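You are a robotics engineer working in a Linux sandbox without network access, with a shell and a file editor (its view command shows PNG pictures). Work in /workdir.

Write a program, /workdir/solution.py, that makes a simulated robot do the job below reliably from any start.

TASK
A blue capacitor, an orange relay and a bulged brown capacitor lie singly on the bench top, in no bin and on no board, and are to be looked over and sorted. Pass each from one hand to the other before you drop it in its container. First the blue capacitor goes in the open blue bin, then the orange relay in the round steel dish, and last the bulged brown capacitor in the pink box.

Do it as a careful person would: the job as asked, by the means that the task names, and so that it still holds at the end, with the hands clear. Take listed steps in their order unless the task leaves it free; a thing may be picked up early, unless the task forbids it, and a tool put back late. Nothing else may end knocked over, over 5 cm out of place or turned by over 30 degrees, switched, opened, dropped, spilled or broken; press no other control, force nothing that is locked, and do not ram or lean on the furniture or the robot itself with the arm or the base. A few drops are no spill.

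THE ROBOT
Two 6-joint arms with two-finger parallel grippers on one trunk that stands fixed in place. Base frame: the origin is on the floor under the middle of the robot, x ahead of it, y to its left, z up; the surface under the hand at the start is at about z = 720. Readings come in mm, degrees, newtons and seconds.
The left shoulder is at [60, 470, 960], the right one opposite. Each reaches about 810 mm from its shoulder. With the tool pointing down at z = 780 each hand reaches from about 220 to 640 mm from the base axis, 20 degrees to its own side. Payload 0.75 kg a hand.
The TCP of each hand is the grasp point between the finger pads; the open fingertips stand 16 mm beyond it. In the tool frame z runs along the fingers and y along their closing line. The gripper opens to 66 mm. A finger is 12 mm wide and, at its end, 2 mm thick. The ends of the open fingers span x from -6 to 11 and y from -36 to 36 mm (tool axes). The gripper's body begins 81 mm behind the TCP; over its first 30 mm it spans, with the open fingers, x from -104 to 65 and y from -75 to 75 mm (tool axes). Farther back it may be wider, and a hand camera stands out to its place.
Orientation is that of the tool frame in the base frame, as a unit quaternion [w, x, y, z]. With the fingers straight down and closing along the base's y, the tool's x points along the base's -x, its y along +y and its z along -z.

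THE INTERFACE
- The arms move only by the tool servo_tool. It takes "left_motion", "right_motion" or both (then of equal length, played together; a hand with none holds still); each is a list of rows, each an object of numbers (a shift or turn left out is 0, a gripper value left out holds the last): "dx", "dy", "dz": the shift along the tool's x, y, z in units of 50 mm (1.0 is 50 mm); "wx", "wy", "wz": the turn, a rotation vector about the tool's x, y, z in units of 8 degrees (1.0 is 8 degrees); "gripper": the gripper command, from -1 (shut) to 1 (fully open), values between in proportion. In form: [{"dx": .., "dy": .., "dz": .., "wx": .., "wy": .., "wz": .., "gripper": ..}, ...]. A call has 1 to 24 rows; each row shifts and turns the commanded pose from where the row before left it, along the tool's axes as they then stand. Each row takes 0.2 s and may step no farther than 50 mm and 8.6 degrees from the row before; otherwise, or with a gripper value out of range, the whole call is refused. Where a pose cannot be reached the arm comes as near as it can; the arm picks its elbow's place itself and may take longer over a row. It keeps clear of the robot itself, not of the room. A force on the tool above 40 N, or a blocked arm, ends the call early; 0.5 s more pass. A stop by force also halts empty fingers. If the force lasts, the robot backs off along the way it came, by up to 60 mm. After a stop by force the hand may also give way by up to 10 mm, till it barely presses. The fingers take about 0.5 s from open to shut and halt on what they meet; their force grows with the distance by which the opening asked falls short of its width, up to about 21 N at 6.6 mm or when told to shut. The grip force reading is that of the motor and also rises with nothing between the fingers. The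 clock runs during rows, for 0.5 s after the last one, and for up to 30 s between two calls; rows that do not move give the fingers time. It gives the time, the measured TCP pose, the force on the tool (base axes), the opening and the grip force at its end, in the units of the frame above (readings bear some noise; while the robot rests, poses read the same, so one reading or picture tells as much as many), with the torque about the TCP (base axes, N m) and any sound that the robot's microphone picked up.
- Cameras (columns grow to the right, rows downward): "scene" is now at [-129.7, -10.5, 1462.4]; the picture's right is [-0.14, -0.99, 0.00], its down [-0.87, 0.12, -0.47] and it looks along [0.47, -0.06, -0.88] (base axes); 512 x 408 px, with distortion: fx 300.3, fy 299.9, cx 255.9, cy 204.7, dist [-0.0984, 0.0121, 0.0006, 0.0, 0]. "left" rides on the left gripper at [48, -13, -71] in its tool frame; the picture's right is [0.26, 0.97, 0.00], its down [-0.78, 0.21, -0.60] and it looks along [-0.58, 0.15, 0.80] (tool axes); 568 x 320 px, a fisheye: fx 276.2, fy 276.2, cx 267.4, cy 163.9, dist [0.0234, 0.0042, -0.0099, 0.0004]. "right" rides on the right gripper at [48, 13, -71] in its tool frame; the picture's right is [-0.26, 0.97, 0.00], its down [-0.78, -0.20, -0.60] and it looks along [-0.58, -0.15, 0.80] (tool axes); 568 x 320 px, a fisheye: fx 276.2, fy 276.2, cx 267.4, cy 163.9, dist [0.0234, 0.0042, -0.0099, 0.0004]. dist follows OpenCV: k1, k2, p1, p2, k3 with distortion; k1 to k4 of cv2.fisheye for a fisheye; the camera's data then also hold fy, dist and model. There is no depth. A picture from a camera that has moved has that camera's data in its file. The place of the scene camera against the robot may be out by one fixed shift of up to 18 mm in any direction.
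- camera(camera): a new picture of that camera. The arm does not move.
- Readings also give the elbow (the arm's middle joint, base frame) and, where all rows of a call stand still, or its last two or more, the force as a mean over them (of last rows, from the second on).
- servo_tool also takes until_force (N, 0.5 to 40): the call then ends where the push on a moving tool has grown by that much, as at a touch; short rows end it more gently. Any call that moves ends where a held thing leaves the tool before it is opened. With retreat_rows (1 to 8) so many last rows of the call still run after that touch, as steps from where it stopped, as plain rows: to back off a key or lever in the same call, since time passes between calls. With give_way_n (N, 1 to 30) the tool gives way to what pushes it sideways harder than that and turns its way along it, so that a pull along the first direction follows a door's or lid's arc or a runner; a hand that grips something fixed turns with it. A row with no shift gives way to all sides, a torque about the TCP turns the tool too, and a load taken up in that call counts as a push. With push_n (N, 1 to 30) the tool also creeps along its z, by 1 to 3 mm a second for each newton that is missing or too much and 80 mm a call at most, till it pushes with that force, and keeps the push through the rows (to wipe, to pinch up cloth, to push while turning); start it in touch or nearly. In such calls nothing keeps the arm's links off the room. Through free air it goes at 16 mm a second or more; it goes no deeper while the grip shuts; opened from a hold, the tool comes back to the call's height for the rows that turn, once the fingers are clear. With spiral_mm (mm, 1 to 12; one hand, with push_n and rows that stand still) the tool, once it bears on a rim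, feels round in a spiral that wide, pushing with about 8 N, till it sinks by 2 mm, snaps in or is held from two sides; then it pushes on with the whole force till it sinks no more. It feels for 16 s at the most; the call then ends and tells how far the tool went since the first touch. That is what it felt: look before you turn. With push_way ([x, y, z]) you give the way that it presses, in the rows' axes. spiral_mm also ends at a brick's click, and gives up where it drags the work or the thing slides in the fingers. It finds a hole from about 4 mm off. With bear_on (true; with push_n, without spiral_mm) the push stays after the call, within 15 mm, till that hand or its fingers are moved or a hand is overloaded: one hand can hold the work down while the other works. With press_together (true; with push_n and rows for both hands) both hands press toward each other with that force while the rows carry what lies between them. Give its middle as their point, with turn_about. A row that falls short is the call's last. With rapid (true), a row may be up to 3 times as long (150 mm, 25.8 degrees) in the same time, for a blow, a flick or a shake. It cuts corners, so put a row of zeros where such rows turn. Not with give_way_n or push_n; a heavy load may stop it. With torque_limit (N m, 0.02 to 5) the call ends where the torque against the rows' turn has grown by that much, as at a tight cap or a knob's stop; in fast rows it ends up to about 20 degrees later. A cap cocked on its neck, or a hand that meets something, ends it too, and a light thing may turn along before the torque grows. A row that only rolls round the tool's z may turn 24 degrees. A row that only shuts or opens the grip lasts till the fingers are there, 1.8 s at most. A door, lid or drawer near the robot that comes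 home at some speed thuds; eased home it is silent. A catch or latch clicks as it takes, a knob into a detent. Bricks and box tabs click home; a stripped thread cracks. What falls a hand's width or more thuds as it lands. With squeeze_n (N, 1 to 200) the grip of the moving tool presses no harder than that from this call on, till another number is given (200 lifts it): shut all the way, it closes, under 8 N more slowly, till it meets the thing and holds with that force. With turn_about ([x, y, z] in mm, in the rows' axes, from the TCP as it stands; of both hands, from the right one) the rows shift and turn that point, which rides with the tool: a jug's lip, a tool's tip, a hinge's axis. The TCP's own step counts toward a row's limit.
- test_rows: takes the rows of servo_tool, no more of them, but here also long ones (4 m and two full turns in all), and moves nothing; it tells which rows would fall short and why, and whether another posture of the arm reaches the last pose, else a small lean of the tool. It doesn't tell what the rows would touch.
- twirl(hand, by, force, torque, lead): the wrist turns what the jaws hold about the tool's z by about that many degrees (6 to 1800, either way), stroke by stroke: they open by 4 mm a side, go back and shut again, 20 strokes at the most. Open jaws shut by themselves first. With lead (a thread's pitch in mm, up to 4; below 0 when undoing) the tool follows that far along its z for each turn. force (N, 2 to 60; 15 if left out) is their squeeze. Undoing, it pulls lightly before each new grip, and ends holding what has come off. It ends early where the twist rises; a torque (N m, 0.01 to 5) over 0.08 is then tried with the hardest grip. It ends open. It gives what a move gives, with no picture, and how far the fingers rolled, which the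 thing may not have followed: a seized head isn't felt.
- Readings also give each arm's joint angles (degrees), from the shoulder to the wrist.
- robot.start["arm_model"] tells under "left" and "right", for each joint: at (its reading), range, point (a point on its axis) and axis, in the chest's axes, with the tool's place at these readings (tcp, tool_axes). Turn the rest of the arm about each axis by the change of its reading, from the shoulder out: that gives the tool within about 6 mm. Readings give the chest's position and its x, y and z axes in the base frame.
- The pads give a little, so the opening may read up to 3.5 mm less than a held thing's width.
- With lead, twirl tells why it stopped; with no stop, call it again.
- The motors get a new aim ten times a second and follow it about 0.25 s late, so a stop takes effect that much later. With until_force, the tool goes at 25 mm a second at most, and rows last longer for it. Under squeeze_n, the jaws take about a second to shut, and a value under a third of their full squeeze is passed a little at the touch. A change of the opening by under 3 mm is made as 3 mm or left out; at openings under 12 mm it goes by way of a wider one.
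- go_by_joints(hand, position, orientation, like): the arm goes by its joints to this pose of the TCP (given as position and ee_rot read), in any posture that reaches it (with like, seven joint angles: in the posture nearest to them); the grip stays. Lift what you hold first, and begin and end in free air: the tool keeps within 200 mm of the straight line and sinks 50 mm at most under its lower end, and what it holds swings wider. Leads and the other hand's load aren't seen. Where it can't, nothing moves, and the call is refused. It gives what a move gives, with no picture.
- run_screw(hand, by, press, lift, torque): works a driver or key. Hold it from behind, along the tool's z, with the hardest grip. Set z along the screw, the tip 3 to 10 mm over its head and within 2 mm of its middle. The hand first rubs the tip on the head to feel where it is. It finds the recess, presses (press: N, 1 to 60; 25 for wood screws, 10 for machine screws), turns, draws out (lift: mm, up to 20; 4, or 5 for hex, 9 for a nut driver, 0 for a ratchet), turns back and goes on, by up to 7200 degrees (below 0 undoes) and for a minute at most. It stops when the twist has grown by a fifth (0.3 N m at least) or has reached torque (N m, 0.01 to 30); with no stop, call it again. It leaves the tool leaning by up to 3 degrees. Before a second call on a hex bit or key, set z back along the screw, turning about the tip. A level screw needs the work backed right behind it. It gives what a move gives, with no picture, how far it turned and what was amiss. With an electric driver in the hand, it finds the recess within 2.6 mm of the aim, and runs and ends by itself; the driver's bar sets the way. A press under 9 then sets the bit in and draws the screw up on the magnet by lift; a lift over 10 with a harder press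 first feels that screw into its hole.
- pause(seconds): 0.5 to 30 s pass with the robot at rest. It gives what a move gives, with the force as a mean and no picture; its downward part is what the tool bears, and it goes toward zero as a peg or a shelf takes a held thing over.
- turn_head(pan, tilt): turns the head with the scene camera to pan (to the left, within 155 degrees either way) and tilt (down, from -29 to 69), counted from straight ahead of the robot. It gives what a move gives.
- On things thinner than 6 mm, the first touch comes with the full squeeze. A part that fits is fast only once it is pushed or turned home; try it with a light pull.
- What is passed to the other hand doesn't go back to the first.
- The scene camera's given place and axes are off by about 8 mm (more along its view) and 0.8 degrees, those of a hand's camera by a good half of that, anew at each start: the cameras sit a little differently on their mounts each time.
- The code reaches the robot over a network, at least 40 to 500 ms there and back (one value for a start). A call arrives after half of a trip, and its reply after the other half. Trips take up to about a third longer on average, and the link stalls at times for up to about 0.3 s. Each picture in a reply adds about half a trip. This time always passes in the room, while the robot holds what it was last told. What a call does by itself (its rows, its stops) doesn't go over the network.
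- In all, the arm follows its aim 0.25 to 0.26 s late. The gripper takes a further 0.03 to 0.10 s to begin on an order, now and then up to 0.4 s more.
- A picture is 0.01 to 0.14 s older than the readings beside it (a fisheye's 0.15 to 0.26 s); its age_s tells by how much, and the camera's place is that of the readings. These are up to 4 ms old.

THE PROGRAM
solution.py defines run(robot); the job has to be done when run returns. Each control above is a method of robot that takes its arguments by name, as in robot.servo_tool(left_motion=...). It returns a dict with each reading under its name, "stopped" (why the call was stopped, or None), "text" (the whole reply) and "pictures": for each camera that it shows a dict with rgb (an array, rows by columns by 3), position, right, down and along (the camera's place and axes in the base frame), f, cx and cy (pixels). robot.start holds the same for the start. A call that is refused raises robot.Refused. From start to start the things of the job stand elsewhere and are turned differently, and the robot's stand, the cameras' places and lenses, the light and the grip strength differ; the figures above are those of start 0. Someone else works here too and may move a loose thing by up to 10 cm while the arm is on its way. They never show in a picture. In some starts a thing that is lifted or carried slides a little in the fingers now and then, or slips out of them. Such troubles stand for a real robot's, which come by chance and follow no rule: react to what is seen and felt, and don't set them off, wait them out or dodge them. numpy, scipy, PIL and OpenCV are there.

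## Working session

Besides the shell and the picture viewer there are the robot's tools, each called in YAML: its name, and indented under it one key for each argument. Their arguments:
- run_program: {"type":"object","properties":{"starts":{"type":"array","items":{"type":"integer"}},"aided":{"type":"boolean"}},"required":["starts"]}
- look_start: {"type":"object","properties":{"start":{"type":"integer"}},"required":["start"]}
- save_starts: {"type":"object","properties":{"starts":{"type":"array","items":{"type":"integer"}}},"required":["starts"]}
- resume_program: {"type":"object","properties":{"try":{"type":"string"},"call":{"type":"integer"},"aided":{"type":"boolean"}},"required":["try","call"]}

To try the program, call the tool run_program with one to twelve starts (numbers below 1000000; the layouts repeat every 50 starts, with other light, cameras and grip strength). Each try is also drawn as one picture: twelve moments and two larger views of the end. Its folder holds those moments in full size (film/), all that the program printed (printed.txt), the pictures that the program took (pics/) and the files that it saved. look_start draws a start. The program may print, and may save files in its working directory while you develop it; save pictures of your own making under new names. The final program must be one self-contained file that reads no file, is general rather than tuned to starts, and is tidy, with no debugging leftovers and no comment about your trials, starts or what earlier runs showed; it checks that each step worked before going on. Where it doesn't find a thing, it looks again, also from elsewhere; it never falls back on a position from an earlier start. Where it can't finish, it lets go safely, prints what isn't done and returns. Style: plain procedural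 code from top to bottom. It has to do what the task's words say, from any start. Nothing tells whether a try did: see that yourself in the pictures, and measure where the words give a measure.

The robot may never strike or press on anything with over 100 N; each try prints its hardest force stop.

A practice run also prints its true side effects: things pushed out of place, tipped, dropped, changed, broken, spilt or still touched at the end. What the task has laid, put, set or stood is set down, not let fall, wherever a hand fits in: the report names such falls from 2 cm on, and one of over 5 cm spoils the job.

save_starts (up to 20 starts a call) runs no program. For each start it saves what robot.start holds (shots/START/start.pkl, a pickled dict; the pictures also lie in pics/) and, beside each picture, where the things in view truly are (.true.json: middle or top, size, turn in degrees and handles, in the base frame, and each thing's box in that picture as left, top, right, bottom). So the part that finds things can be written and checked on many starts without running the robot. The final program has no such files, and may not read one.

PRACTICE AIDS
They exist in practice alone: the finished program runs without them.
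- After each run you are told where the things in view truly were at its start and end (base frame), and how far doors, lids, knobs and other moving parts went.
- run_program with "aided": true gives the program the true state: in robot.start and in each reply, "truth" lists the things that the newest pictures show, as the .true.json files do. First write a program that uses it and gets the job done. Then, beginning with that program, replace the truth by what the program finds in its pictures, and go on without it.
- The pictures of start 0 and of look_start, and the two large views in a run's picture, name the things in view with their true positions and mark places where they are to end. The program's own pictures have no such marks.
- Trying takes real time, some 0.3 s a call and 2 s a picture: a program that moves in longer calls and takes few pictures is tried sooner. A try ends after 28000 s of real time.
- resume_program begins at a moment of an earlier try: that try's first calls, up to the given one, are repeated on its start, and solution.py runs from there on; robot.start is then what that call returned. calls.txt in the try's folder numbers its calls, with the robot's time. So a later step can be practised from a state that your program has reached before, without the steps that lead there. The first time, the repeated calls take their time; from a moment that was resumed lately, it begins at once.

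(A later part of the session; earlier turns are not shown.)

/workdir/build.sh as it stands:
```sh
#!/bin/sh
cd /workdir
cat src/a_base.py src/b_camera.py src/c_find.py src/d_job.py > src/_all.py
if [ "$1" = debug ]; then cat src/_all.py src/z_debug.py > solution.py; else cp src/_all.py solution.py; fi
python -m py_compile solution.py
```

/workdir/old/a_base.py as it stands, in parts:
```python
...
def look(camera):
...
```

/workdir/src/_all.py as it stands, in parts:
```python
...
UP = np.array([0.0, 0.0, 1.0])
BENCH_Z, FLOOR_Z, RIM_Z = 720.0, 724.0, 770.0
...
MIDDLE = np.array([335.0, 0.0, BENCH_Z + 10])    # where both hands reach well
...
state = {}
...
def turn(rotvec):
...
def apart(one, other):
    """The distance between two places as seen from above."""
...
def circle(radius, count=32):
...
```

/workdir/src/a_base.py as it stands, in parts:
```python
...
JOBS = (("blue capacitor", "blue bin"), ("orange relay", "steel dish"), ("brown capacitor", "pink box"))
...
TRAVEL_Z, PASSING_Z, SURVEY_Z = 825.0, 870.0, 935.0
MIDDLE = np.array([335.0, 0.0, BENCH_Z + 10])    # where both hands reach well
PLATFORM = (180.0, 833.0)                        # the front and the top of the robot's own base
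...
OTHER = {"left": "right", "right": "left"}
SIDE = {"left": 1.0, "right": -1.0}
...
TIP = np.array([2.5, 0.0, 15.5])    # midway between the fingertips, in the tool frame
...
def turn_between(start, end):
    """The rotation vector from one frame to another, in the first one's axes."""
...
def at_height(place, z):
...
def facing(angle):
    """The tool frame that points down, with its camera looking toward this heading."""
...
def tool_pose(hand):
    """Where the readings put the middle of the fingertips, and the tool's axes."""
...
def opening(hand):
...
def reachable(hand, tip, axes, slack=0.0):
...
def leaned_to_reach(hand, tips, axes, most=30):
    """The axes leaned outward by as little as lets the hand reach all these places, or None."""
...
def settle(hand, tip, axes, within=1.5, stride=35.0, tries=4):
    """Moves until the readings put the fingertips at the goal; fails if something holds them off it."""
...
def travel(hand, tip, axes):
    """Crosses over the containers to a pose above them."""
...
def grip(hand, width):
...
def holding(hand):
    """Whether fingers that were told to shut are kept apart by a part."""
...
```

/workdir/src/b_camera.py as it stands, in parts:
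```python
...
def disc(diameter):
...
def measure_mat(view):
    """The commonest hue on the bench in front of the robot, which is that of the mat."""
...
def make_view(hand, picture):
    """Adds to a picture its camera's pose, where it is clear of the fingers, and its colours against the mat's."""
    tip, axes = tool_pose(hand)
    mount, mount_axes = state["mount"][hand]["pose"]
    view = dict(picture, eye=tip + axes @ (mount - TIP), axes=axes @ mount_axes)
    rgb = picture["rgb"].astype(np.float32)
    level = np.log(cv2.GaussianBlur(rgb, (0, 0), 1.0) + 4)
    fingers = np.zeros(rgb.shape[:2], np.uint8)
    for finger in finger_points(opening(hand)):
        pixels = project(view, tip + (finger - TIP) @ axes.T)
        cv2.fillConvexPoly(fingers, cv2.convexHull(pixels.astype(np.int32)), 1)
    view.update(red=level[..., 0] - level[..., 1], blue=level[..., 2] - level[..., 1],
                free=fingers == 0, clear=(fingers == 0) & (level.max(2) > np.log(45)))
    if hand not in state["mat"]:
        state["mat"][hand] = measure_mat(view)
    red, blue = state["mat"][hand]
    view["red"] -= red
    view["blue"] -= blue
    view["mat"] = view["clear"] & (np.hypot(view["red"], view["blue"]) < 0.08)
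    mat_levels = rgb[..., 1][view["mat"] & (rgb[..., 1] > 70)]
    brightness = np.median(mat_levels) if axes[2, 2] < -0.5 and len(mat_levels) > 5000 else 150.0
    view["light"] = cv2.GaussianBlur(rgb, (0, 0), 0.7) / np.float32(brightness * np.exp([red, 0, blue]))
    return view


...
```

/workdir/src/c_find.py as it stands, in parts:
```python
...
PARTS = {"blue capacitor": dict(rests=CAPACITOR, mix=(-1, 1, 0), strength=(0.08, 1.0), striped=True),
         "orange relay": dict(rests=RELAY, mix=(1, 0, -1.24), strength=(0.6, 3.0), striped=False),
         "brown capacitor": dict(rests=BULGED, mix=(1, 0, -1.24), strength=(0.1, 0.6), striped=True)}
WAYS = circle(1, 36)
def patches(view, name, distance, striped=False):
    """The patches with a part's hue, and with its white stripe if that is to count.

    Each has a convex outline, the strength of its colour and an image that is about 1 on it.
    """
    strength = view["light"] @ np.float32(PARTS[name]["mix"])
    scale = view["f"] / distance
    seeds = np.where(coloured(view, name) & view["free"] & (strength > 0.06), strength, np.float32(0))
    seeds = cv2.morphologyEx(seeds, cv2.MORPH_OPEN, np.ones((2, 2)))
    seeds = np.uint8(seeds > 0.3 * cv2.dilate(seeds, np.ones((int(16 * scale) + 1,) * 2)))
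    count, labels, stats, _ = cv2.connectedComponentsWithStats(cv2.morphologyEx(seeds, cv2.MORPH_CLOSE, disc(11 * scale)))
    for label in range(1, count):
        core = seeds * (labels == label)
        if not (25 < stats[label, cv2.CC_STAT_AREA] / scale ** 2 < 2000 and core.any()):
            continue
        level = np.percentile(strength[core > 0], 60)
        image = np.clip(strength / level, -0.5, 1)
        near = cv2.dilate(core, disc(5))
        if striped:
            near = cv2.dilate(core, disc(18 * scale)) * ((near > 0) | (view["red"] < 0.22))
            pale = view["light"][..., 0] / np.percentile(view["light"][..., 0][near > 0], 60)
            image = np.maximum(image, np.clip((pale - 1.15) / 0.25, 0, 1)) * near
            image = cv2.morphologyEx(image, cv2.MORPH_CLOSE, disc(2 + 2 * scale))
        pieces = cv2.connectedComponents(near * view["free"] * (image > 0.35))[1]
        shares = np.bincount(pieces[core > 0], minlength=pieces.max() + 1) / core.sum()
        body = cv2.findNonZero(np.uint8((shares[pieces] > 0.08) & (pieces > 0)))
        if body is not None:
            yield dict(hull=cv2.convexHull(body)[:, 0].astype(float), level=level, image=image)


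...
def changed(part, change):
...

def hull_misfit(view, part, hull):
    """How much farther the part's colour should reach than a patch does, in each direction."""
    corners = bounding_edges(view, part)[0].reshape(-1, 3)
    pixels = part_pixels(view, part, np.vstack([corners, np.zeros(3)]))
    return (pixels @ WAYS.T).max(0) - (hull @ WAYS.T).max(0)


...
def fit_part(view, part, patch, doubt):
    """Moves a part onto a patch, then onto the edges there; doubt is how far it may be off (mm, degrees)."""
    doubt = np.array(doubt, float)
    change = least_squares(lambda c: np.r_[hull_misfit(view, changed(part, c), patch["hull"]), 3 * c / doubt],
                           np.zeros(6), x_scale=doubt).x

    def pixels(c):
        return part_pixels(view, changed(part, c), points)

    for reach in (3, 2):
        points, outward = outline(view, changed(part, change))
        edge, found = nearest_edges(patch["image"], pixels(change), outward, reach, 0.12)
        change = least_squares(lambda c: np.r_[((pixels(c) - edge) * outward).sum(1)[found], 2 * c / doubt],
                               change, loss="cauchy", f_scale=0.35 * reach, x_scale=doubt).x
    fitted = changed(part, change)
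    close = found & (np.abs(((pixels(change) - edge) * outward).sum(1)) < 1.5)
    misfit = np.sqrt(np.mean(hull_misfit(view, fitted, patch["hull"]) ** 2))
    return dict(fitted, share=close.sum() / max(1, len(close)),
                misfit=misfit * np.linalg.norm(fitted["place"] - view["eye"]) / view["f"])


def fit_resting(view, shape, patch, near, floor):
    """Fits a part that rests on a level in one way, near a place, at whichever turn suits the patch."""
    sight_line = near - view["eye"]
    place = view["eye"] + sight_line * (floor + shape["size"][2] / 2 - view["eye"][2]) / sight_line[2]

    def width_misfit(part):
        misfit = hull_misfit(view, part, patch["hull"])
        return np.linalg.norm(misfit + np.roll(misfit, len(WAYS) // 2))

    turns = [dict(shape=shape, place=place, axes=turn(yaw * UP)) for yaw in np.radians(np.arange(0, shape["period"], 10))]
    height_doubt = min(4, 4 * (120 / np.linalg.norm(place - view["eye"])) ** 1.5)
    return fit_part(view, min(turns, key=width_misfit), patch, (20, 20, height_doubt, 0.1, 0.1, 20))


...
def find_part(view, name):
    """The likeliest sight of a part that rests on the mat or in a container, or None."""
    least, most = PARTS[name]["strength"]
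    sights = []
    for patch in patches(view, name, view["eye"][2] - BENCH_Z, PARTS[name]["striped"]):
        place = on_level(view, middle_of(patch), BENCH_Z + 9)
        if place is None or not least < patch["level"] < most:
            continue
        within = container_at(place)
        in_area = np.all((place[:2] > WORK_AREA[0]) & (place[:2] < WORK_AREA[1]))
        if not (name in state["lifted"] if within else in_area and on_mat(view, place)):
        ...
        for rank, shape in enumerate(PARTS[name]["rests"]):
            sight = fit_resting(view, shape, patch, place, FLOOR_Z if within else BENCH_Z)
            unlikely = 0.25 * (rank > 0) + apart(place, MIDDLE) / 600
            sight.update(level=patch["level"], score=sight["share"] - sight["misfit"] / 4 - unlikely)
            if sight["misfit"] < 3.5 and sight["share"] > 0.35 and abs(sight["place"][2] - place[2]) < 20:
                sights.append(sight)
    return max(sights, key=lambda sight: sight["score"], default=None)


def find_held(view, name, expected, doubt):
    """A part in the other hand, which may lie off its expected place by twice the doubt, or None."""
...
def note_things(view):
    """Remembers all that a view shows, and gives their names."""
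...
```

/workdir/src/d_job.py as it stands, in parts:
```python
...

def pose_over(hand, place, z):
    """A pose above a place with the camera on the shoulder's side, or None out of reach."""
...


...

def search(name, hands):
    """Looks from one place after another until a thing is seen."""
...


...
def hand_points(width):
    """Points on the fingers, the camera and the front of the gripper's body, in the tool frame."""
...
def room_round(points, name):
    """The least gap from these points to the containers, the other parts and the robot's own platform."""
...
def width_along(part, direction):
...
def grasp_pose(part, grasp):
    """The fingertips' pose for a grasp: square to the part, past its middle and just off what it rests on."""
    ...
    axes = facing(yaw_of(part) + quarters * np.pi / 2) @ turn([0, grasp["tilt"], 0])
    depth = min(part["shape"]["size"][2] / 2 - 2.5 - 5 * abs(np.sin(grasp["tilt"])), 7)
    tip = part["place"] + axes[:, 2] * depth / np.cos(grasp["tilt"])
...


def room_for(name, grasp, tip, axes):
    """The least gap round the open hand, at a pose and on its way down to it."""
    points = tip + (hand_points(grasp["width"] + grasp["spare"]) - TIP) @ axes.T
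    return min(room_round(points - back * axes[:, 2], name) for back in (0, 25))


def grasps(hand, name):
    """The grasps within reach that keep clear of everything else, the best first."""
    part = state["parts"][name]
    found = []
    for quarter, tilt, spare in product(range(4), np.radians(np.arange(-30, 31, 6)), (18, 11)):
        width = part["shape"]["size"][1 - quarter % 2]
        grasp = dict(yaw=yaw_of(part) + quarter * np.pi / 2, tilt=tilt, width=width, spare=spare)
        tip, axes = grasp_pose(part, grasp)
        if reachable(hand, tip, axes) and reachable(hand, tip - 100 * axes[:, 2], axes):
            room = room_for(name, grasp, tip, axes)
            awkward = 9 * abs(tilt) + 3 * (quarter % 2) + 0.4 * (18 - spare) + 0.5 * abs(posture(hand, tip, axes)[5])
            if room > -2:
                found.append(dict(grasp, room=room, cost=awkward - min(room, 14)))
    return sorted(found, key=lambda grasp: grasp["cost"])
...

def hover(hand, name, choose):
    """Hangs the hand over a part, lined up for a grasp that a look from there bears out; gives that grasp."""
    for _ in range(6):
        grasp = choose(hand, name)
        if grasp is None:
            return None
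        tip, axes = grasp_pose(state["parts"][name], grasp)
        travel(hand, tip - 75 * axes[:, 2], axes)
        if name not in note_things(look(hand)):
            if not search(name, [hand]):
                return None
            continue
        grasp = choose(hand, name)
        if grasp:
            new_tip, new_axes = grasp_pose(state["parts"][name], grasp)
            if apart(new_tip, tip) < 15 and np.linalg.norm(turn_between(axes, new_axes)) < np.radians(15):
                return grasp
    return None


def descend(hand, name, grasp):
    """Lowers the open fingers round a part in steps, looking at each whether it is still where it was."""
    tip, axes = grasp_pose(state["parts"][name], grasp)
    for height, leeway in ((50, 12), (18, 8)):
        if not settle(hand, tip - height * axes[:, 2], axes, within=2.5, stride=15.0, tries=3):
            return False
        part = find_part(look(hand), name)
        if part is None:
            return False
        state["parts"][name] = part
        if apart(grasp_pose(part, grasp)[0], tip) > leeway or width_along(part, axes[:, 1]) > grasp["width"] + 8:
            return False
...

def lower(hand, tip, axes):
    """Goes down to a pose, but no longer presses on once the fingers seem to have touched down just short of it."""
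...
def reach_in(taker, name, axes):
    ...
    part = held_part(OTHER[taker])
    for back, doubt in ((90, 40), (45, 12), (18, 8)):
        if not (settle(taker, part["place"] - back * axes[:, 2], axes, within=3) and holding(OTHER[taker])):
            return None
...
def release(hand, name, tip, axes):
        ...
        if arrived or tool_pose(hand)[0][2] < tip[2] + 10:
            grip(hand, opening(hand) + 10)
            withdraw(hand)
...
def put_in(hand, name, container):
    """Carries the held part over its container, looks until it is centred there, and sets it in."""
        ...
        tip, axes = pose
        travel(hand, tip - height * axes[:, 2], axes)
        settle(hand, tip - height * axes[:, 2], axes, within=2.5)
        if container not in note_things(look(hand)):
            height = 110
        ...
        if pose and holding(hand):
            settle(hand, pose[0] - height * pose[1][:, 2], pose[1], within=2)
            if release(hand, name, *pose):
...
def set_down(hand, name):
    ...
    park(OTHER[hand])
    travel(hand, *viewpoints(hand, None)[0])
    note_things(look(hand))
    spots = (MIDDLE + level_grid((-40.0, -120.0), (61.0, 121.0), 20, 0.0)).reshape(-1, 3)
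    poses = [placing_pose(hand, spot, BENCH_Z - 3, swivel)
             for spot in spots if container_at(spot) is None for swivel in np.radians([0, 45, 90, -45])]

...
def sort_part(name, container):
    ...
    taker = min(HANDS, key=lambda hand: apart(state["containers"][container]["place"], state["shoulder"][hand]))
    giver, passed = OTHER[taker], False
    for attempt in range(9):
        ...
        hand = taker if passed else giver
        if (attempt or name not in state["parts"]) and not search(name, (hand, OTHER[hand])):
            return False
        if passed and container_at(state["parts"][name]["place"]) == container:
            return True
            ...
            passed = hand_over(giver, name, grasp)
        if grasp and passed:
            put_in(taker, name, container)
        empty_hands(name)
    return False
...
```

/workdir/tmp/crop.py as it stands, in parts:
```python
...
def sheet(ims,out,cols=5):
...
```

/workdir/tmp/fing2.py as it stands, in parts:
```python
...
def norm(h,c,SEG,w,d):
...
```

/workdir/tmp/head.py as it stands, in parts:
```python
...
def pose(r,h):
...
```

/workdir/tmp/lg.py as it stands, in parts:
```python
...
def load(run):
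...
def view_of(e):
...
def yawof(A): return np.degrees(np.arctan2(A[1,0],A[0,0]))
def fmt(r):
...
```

View /workdir/tmp/b.png

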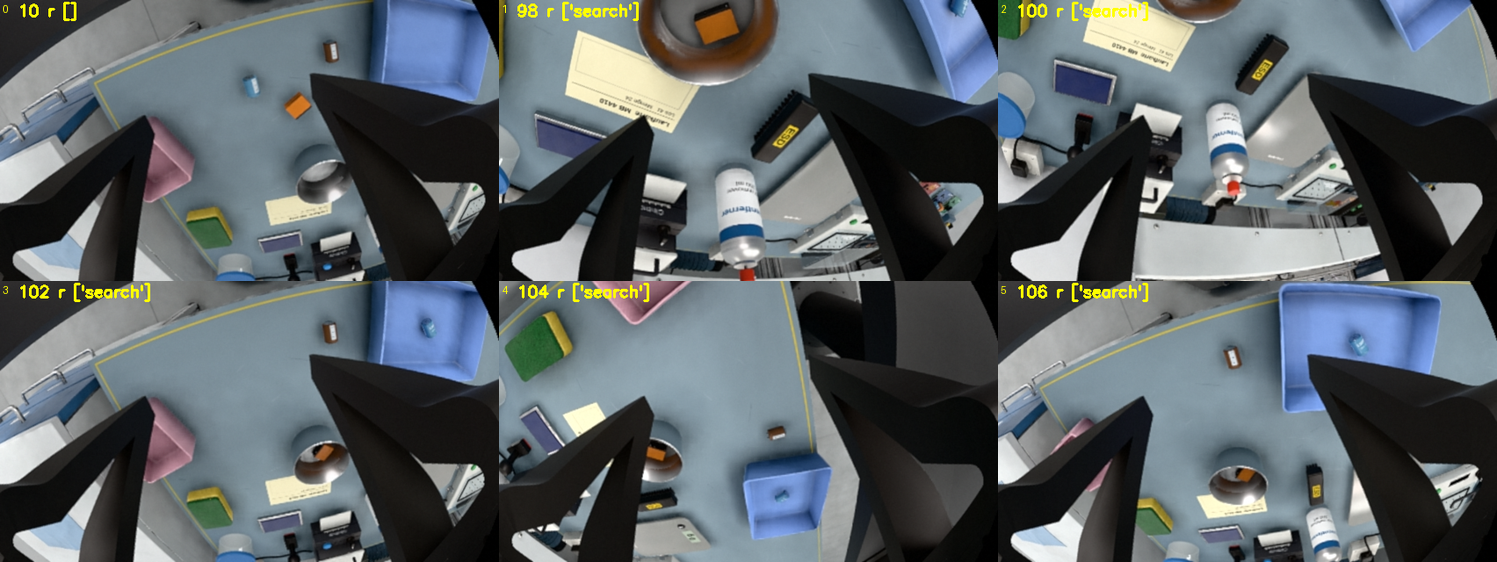

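View /workdir/tmp/a.png

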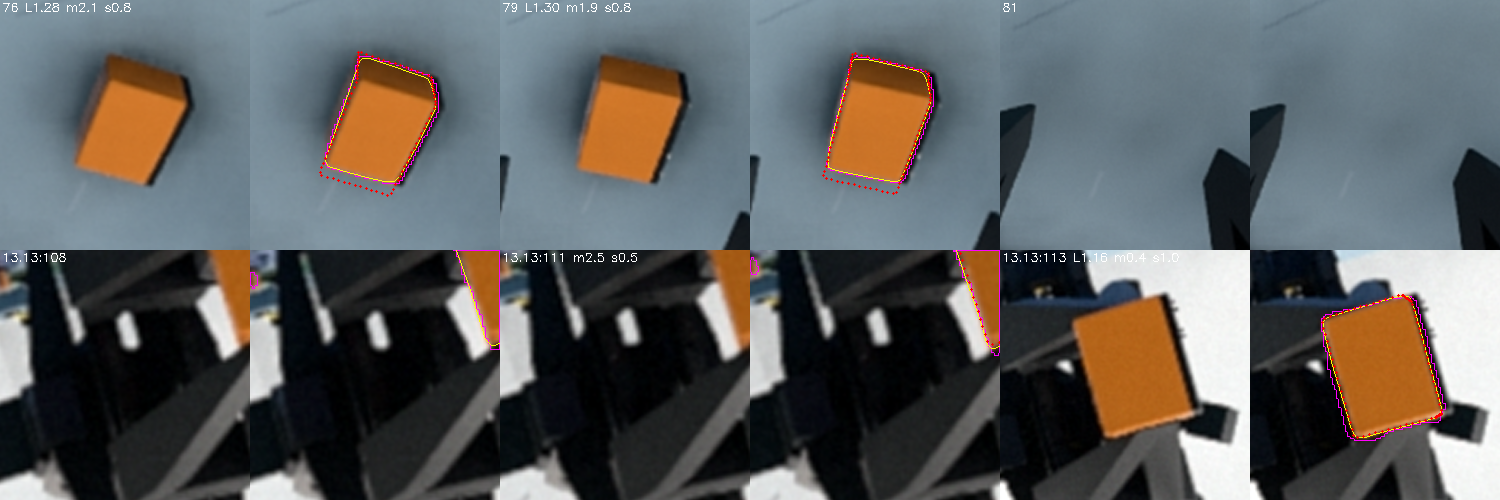

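```bash
cd /workdir; cat > tmp/d1.py <<'E'
exec(open('/workdir/tmp/lg.py').read().split("if __name__")[0])
L=load('13.13')
_ls=least_squares
def least_squares(f,x0,**k):
    r=_ls(f,x0,**k); print('     ls',r.x,'cost %.1f'%r.cost,len(r.fun),r.nfev,r.status); return r
for i,e in enumerate(L):
    if e['call']=='camera' and e['n'] in(108,111):
        v=view_of(e); name,exp,dbt=L[i+1]['args']; print(e['n']); print(fmt(find_held(v,name,exp,dbt)))
    if e['call']=='camera' and e['n'] in(79,):
        v=view_of(e); print(fmt(find_part(v,'orange relay')))
E
python tmp/d1.py
```

```text
     ls [ 2.2 -3.3 -5.6 -0.   0.   0.6] cost 40.3 42 6 2
     ls [-1.4 -0.   3.   0.  -0.   1.2] cost 25.0 81 21 2
     ls [-2.1  0.6  5.3 -0.   0.   1.5] cost 3.5 74 6 2
     ls [ 2.4 -3.5 -6.6 -0.   0.  -1.5] cost 158.2 42 6 2
     ls [ 0.7 -1.9  0.3 -0.   0.  -6.6] cost 3.1 21 24 2
     ls [ 0.4 -1.4  0.4  0.  -0.  -8. ] cost 7.9 51 10 2
     ls [ 0.3 -1.1 -3.5  0.  -0.   1.4] cost 54.5 42 5 2
     ls [-2.3  2.   2.8  0.  -0.   0.9] cost 14.7 69 12 2
     ls [-2.8  2.8  4.4  0.  -0.   0.9] cost 9.0 71 7 2
[316.4 -95.1 732.8] y-148 [24 29 15] s0.81 m1.9 L1.30
108
     ls [-36.4  18.  -11.2   7.8   0.5  -1.2] cost 113.7 42 29 2
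     ls [-33.5  -1.4 -13.8   0.2  -1.8  -0.5] cost 2.0 28 18 2
     ls [-32.8  -9.6 -14.1   0.1  -2.   -0. ] cost 4.3 35 14 2
None
111
     ls [-33.9   1.9 -12.2   4.2  -0.4  -2.5] cost 59.2 42 8 2
     ls [-33.2  -6.2 -13.9   0.1  -2.7  -0.2] cost 5.2 40 9 2
     ls [-32.7 -12.4 -14.    0.1  -2.5  -0.1] cost 4.1 40 9 2
[300.4 -30.1 853.9] y-0 [24 29 15] s0.53 m2.5 L0.00
```

```bash
cd /workdir; cat > tmp/d1.py <<'E'
exec(open('/workdir/tmp/lg.py').read().split("if __name__")[0])
L=load('13.13'); ims=[]
_ne=nearest_edges; rec=[]
def nearest_edges(image,pixels,outward,reach,least):
    r=_ne(image,pixels,outward,reach,least); rec.append((image,pixels,r)); return r
def draw(v,rec):
    image,pix,(edge,found)=rec; u=pix.mean(0); r=np.abs(pix-u).max()*1.4; S=300; k=S/(2*r); M=np.array([[k,0,S/2-k*u[0]],[0,k,S/2-k*u[1]]])
    a=cv2.warpAffine(v['rgb'],M,(S,S),flags=cv2.INTER_CUBIC); b=cv2.warpAffine(np.uint8(np.clip(image*160+80,0,255)),M,(S,S),flags=cv2.INTER_CUBIC); b=np.dstack([b]*3).copy()
    for p,e,f in zip(pix,edge,found):
        cv2.circle(b,tuple(np.int32(p@M[:,:2].T+M[:,2])),1,(255,0,0),-1)
        if f: cv2.circle(b,tuple(np.int32(e@M[:,:2].T+M[:,2])),1,(0,255,0),-1)
    return np.hstack([a,b])
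for i,e in enumerate(L):
    if e['call']=='camera' and e['n'] in(108,111):
        v=view_of(e); rec.clear(); name,exp,dbt=L[i+1]['args']; find_held(v,name,exp,dbt); ims.append(draw(v,rec[0]))
    if e['call']=='camera' and e['n'] in(76,79,):
        v=view_of(e); rec.clear(); find_part(v,'orange relay'); ims.append(draw(v,rec[0]))
sheet(ims,'/workdir/tmp/a.png',2)
E
python tmp/d1.py
```

```text
(no output)
```

View /workdir/tmp/a.png

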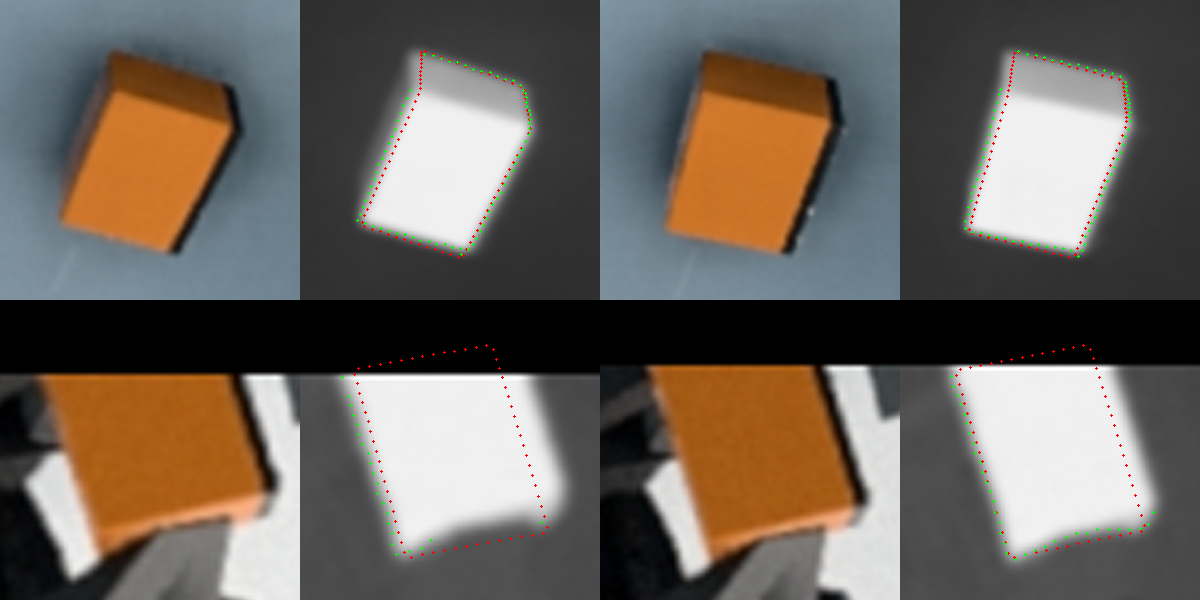

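```bash
cd /workdir; cat > tmp/sub.py <<'E'
def sub(path, pairs):
    s=open(path).read()
    for a,b in pairs:
        assert s.count(a)==1,(path,a,s.count(a))
        s=s.replace(a,b)
    open(path,'w').write(s)
def between(path,a,b,new):
    s=open(path).read(); i=s.index(a); j=s.index(b,i); open(path,'w').write(s[:i]+new+s[j:])
E
python - <<'E'
exec(open('/workdir/tmp/sub.py').read())
sub('src/b_camera.py',[('''    if hand not in state["mat"]:
        state["mat"][hand] = measure_mat(view)''','''    view["inner"] = cv2.erode(np.uint8(view["free"]), disc(7), borderValue=0) > 0
    if hand not in state["mat"]:
        state["mat"][hand] = measure_mat(view)''')])
sub('src/c_find.py',[
('''    Each has a convex outline, the strength of its colour and an image that is about 1 on it.
''','''    Each has a convex outline, the directions in which a finger or the picture's edge cuts that short,
    the strength of its colour and an image that is about 1 on it.
'''),
('''    count, labels, stats, _ = cv2.connectedComponentsWithStats(cv2.morphologyEx(seeds, cv2.MORPH_CLOSE, disc(11 * scale)))
''','''    gap = disc((11 if PARTS[name]["striped"] else 2) * scale)
    count, labels, stats, _ = cv2.connectedComponentsWithStats(cv2.morphologyEx(seeds, cv2.MORPH_CLOSE, gap))
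'''),
('''            yield dict(hull=cv2.convexHull(body)[:, 0].astype(float), level=level, image=image)''',
'''            hull = cv2.convexHull(body)[:, 0]
            farthest = hull[(hull @ WAYS.T).argmax(0)]
            cut = ~view["inner"][farthest[:, 1], farthest[:, 0]]
            if cut.mean() < 0.7:
                yield dict(hull=hull.astype(float), cut=cut, level=level, image=image)'''),
('''def hull_misfit(view, part, hull):''','''def hull_misfit(view, part, patch):'''),
('''    return (pixels @ WAYS.T).max(0) - (hull @ WAYS.T).max(0)''','''    misfit = (pixels @ WAYS.T).max(0) - (patch["hull"] @ WAYS.T).max(0)
    return np.where(patch["cut"] & (misfit > 0), 0.25 * misfit, misfit)'''),
('hull_misfit(view, changed(part, c), patch["hull"])','hull_misfit(view, changed(part, c), patch)'),
('hull_misfit(view, fitted, patch["hull"])','hull_misfit(view, fitted, patch)'),
('''        misfit = hull_misfit(view, part, patch["hull"])''','''        misfit = hull_misfit(view, part, patch)'''),
('''near a place, at whichever turn suits the patch."""''','''near a place, at the turns that suit the patch."""'''),
('''    return fit_part(view, min(turns, key=width_misfit), patch, (20, 20, height_doubt, 0.1, 0.1, 20))''',
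'''    halves = turns[:18], turns[18:]
    return [fit_part(view, min(half, key=width_misfit), patch, (20, 20, height_doubt, 0.1, 0.1, 20)) for half in halves if half]'''),
('''            sight = fit_resting(view, shape, patch, place, FLOOR_Z if within else BENCH_Z)
            unlikely = 0.25 * (rank > 0) + apart(place, MIDDLE) / 600
            sight.update(level=patch["level"], score=sight["share"] - sight["misfit"] / 4 - unlikely)
            if sight["misfit"] < 3.5 and sight["share"] > 0.35 and abs(sight["place"][2] - place[2]) < 20:
                sights.append(sight)''','''            unlikely = 0.25 * (rank > 0) + apart(place, MIDDLE) / 600
            for sight in fit_resting(view, shape, patch, place, FLOOR_Z if within else BENCH_Z):
                quality = sight["share"] - sight["misfit"] / 4
                if quality > -0.1 and abs(sight["place"][2] - place[2]) < 20:
                    sights.append(dict(sight, level=patch["level"], score=quality - unlikely))'''),
])
sub('src/c_find.py',[('''    halves = turns[:18], turns[18:]
    return [fit_part(view, min(half, key=width_misfit), patch, (20, 20, height_doubt, 0.1, 0.1, 20)) for half in halves if half]''',
'''    best = min(turns, key=width_misfit)
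    return [fit_part(view, dict(best, axes=turn(np.radians(flip) * UP) @ best["axes"]), patch,
                     (20, 20, height_doubt, 0.1, 0.1, 20)) for flip in range(0, shape["period"], 180)]''')])
E
./build.sh debug; cat > tmp/all.py <<'E'
# refit every bench look of the given runs
exec(open('/workdir/tmp/lg.py').read().split("if __name__")[0])
for run in sys.argv[1].split(','):
  L=load(run); print(run)
  for i,e in enumerate(L):
    if e['call']=='camera' and e['stack'][-1:]!=['reach_in']:
        v=view_of(e); o=[]
        for n in PARTS:
            k=find_part(v,n)
            if k: o.append(f"{n[:2]} {k['place'].round().astype(int)} y{yawof(k['axes']):.0f}{'*' if k['shape'] is not PARTS[n]['rests'][0] else ''} s{k['share']:.2f} m{k['misfit']:.1f}")
        if o: print(' ',e['n'],e['args']['camera'][0],(e['stack']or[''])[-1][:4],' | '.join(o))
E
python tmp/all.py 13.13,13.0
```

```text
13.13
  6 l  bl [ 268 -155  729] y2 s0.95 m0.8 | or [309 -99 727] y-145 s1.00 m2.1
  10 r  bl [ 286 -167  729] y2 s0.78 m0.4 | or [ 335 -113  713] y33 s0.99 m0.9 | br [262 -58 729] y1 s0.98 m0.9
  13 r hove bl [ 280 -161  723] y4 s0.83 m0.4 | or [ 317 -106  728] y34 s0.73 m1.2
  16 r hove bl [ 279 -163  730] y2 s0.94 m0.4 | or [ 321 -108  727] y35 s0.88 m1.4 | br [254 -55 726] y176 s0.84 m0.8
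  19 r hove bl [ 281 -163  720] y3 s0.80 m0.7 | or [ 315 -107  730] y34 s0.52 m2.2
  22 r hove bl [ 280 -163  728] y3 s0.90 m0.5 | or [ 323 -105  724] y33 s0.77 m1.5 | br [255 -56 729] y0 s0.78 m0.8
  25 r hove bl [ 281 -163  720] y4 s0.81 m0.7 | or [ 317 -107  728] y34 s0.55 m2.4
  28 r desc bl [ 276 -160  727] y3 s0.75 m0.3
  30 r desc bl [ 275 -159  728] y3 s0.92 m0.3
  67 l sear br [244 -54 729] y-172 s1.00 m0.9
  69 l sear or [309 -99 727] y-145 s1.00 m2.1 | br [245 -47 729] y6 s0.61 m1.2
  71 l sear or [ 315 -115  728] y30 s0.99 m2.2 | br [247 -63 729] y-176 s0.92 m1.2
  73 l sear or [306 -99 727] y31 s0.99 m1.7 | br [243 -44 729] y0 s0.98 m0.7
  76 l hove or [321 -99 718] y32 s0.89 m0.8
  79 l desc or [318 -97 728] y31 s0.81 m1.2
  91 l sear or [316  -9 727] y41 s1.00 m2.1
  94 l hove or [326  -7 722] y43 s0.77 m0.6 | br [251 -44 725] y-177 s0.90 m0.3
  97 l desc or [328  -5 731] y43 s0.78 m1.5 | br [253 -43 726] y-177 s0.69 m0.6
  99 l desc or [330  -5 722] y-136 s0.77 m0.4 | br [254 -44 726] y-176 s0.68 m0.6
  124 r put_ bl [324  88 733] y120 s0.39 m1.5
  136 r sear bl [326  88 733] y24 s0.45 m2.2 | or [449 -86 732] y126 s0.61 m1.3
  141 l hove br [252 -45 729] y1 s0.85 m0.6
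  144 l desc br [254 -45 731] y1 s0.89 m0.5
  146 l desc br [257 -44 729] y1 s0.92 m0.6
  188 r sear br [442 -85 733] y-142 s0.39 m1.7
  192 r sear bl [324  91 733] y30 s0.72 m3.2 | or [449 -86 732] y-53 s0.56 m1.4
  194 r sear bl [327  93 733] y31 s0.88 m3.2 | or [452 -88 731] y-53 s0.99 m1.2
  196 r sear or [459 -81 736] y129* s0.65 m3.0
  198 r sear or [448 -87 731] y128 s0.99 m2.5
  200 r sear bl [319 106 733] y128 s0.64 m2.5
  202 r sear bl [401  26 729] y3 s0.56 m1.5 | or [456 -87 719] y-52 s1.00 m0.7 | br [ 369 -267  733] y-52 s0.74 m1.4
13.0
  6 l  bl [ 325 -111  729] y-4 s1.00 m0.7 | br [308  -1 729] y-2 s0.90 m0.7
  10 r  bl [ 336 -104  729] y2 s0.83 m0.5 | or [380 -49 728] y32 s1.00 m1.0 | br [312   6 729] y-0 s0.85 m1.5
  13 r hove bl [ 326 -106  729] y2 s0.94 m0.3 | or [367 -51 728] y34 s0.76 m1.2
  16 r desc bl [ 324 -106  728] y3 s0.88 m0.2
  18 r desc bl [ 322 -105  728] y3 s0.86 m0.2
  55 l sear bl [282 266 733] y87 s0.66 m1.9 | br [308  -1 729] y-2 s0.90 m0.4
  58 l hove or [369 -58 727] y28 s0.98 m0.9
  62 l desc or [368 -59 727] y26 s0.82 m0.7
  65 l desc or [367 -59 727] y25 s0.71 m0.5
  98 r sear bl [338 136 738] y-2* s0.50 m1.8 | or [501 -27 729] y50* s0.90 m0.8
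  102 r sear or [524 -12 731] y51 s0.55 m1.4 | br [312   6 729] y2 s0.87 m1.3
  104 r sear or [501 -24 732] y-127 s0.88 m1.8 | br [308  -4 729] y-176 s0.92 m1.3
  106 r sear or [515 -22 732] y170 s0.50 m2.4 | br [312   7 729] y-178 s0.97 m1.0
  110 l sear bl [285 264 733] y85 s0.55 m1.3 | br [309  -1 729] y-2 s0.90 m0.3
  112 l sear br [304   7 729] y-2 s1.00 m1.2
  114 l sear br [311  -1 729] y-1 s0.90 m0.5
  118 l sear br [299  10 729] y-179 s0.85 m2.1
  120 l sear br [310   0 729] y-1 s1.00 m0.5
  123 l hove br [305  -1 730] y-2 s0.98 m0.3
  126 l hove br [306  -1 733] y-2 s0.90 m0.5
  129 l desc br [305  -1 732] y-2 s0.85 m0.4
  131 l desc br [304  -1 732] y-2 s0.84 m0.4
```

```bash
cd /workdir; python - <<'E'
exec(open('/workdir/tmp/sub.py').read())
sub('src/c_find.py',[
('min(4, 4 * (120 / np.linalg.norm(place - view["eye"])) ** 1.5)','2.5 * min(1, 120 / np.linalg.norm(place - view["eye"])) ** 2'),
('''                if quality > -0.1 and abs''','''                if quality > (-0.2 if (name, within) in JOBS else 0.25) and abs'''),
])
between('src/d_job.py','def pose_over','def search','''def above(tip, axes, height):
    """The pose drawn back along the fingers, slantwise so that the camera keeps the place well in view."""
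    return tip + axes @ [0.2 * height, 0, -height], axes


def pose_over(hand, place, height):
    """A pose to look down on a place with the camera on the shoulder's side, or None out of reach."""
    toward = place - state["shoulder"][hand]
    axes = leaned_to_reach(hand, [at_height(place, BENCH_Z + height)], facing(np.arctan2(toward[1], toward[0])))
    return None if axes is None else above(at_height(place, BENCH_Z), axes, height)


def viewpoints(hand, place):
    """Poses to look from: above the place where a thing was last seen, then all over this hand's side."""
    side = SIDE[hand]
    poses = [] if place is None else [pose_over(hand, place, height) for height in (125, 200)]
    poses += [(np.array([x, side * y, SURVEY_Z]), facing(-side * np.radians(angle)))
              for x, y, angle in ((250, 110, 0), (365, 170, 0), (250, -20, 0), (330, 200, 90), (300, 330, 0),
                                  (420, 40, 0), (280, 40, 90))]
    return [pose for pose in poses if pose and reachable(hand, *pose)]


''')
between('src/d_job.py','def hover','def lower','''def hover(hand, name, choose):
    """Hangs the hand over a part, lined up for a grasp that a look from there bears out; gives that grasp."""
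    seen = False
    for _ in range(7):
        grasp = choose(hand, name)
        if grasp is None or seen and grasp["lined_up"]:
            return grasp
        travel(hand, *above(*grasp_pose(state["parts"][name], grasp), HOVER))
        seen = name in note_things(look(hand))
        if not (seen or search(name, [hand])):
            break
    return None


def descend(hand, name, grasp):
    """Lowers the open fingers round a part in steps, looking at each whether it is still where it was."""
    tip, axes = grasp_pose(state["parts"][name], grasp)
    for height, leeway in ((50, 12), (19, 8)):
        if not settle(hand, *above(tip, axes, height), within=2.5, stride=15.0, tries=3):
            return False
        part = find_part(look(hand), name)
        if part is None:
            return False
        state["parts"][name] = part
        if apart(grasp_pose(part, grasp)[0], tip) > leeway or width_along(part, axes[:, 1]) > grasp["width"] + 8:
            return False
        tip, axes = grasp_pose(part, grasp)
    return lower(hand, tip, axes)


''')
sub('src/d_job.py',[
('/ 2 - 2.5 - 5 * abs(np.sin(grasp["tilt"])), 7)','/ 2 - 1.8 - 5 * abs(np.sin(grasp["tilt"])), 7)'),
('''    points = tip + (hand_points(grasp["width"] + grasp["spare"]) - TIP) @ axes.T
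    return min(room_round(points - back * axes[:, 2], name) for back in (0, 25))''',
'''    points = (hand_points(grasp["width"] + grasp["spare"]) - TIP) @ axes.T
    return min(room_round(above(tip, axes, height)[0] + points, name) for height in (0, 25, 45))'''),
('''    part = state["parts"][name]
    found = []
    for quarter, tilt''','''    part = state["parts"][name]
    now, now_axes = tool_pose(hand)
    found = []
    for quarter, tilt'''),
('''reachable(hand, tip - 100 * axes[:, 2], axes):''','''reachable(hand, *above(tip, axes, 100)):'''),
('''            if room > -2:
                found.append(dict(grasp, room=room, cost=awkward - min(room, 14)))''',
'''            lined_up = (apart(above(tip, axes, HOVER)[0], now) < 18
                        and np.linalg.norm(turn_between(now_axes, axes)) < np.radians(15))
            if room > -2:
                found.append(dict(grasp, lined_up=lined_up, room=room, cost=awkward - min(room, 14) - 5 * lined_up))'''),
('''    for back, doubt in ((90, 40), (45, 12), (18, 8)):
        if not (settle(taker, part["place"] - back * axes[:, 2], axes, within=3) and holding(OTHER[taker])):''',
'''    for back, doubt in ((90, 40), (45, 12), (20, 8)):
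        if not (settle(taker, *above(part["place"], axes, back), within=3) and holding(OTHER[taker])):'''),
('grip(hand, opening(hand) + 10)','grip(hand, opening(hand) + 8)'),
('''        travel(hand, tip - height * axes[:, 2], axes)
        settle(hand, tip - height * axes[:, 2], axes, within=2.5)
''','''        if height == 110:
            travel(hand, *above(tip, axes, height))
        else:
            settle(hand, tip - height * axes[:, 2], axes, within=2.5, tries=3)
'''),
('''            settle(hand, pose[0] - height * pose[1][:, 2], pose[1], within=2)''','''            settle(hand, pose[0] - height * pose[1][:, 2], pose[1], within=2.5, tries=3)'''),
('''    giver, passed = OTHER[taker], False''','''    giver, passed, placed = OTHER[taker], False, False'''),
('''search(name, (hand, OTHER[hand])):
            return False
''','''search(name, (hand, OTHER[hand])):
            return placed
'''),
('''        if grasp and passed:
            put_in(taker, name, container)
''','''        placed = bool(grasp) and passed and put_in(taker, name, container)
'''),
('''        travel(hand, *viewpoints(hand, None)[0])
        note_things(look(hand))


def run''','''        for pose in viewpoints(hand, None)[:2]:
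            travel(hand, *pose)
            note_things(look(hand))


def run'''),
])
sub('src/a_base.py',[('MIDDLE = np','HOVER = 75.0                                     # the height over a part at which the hand lines up\nMIDDLE = np')])
E
./build.sh debug
```

```text
(no output)
```

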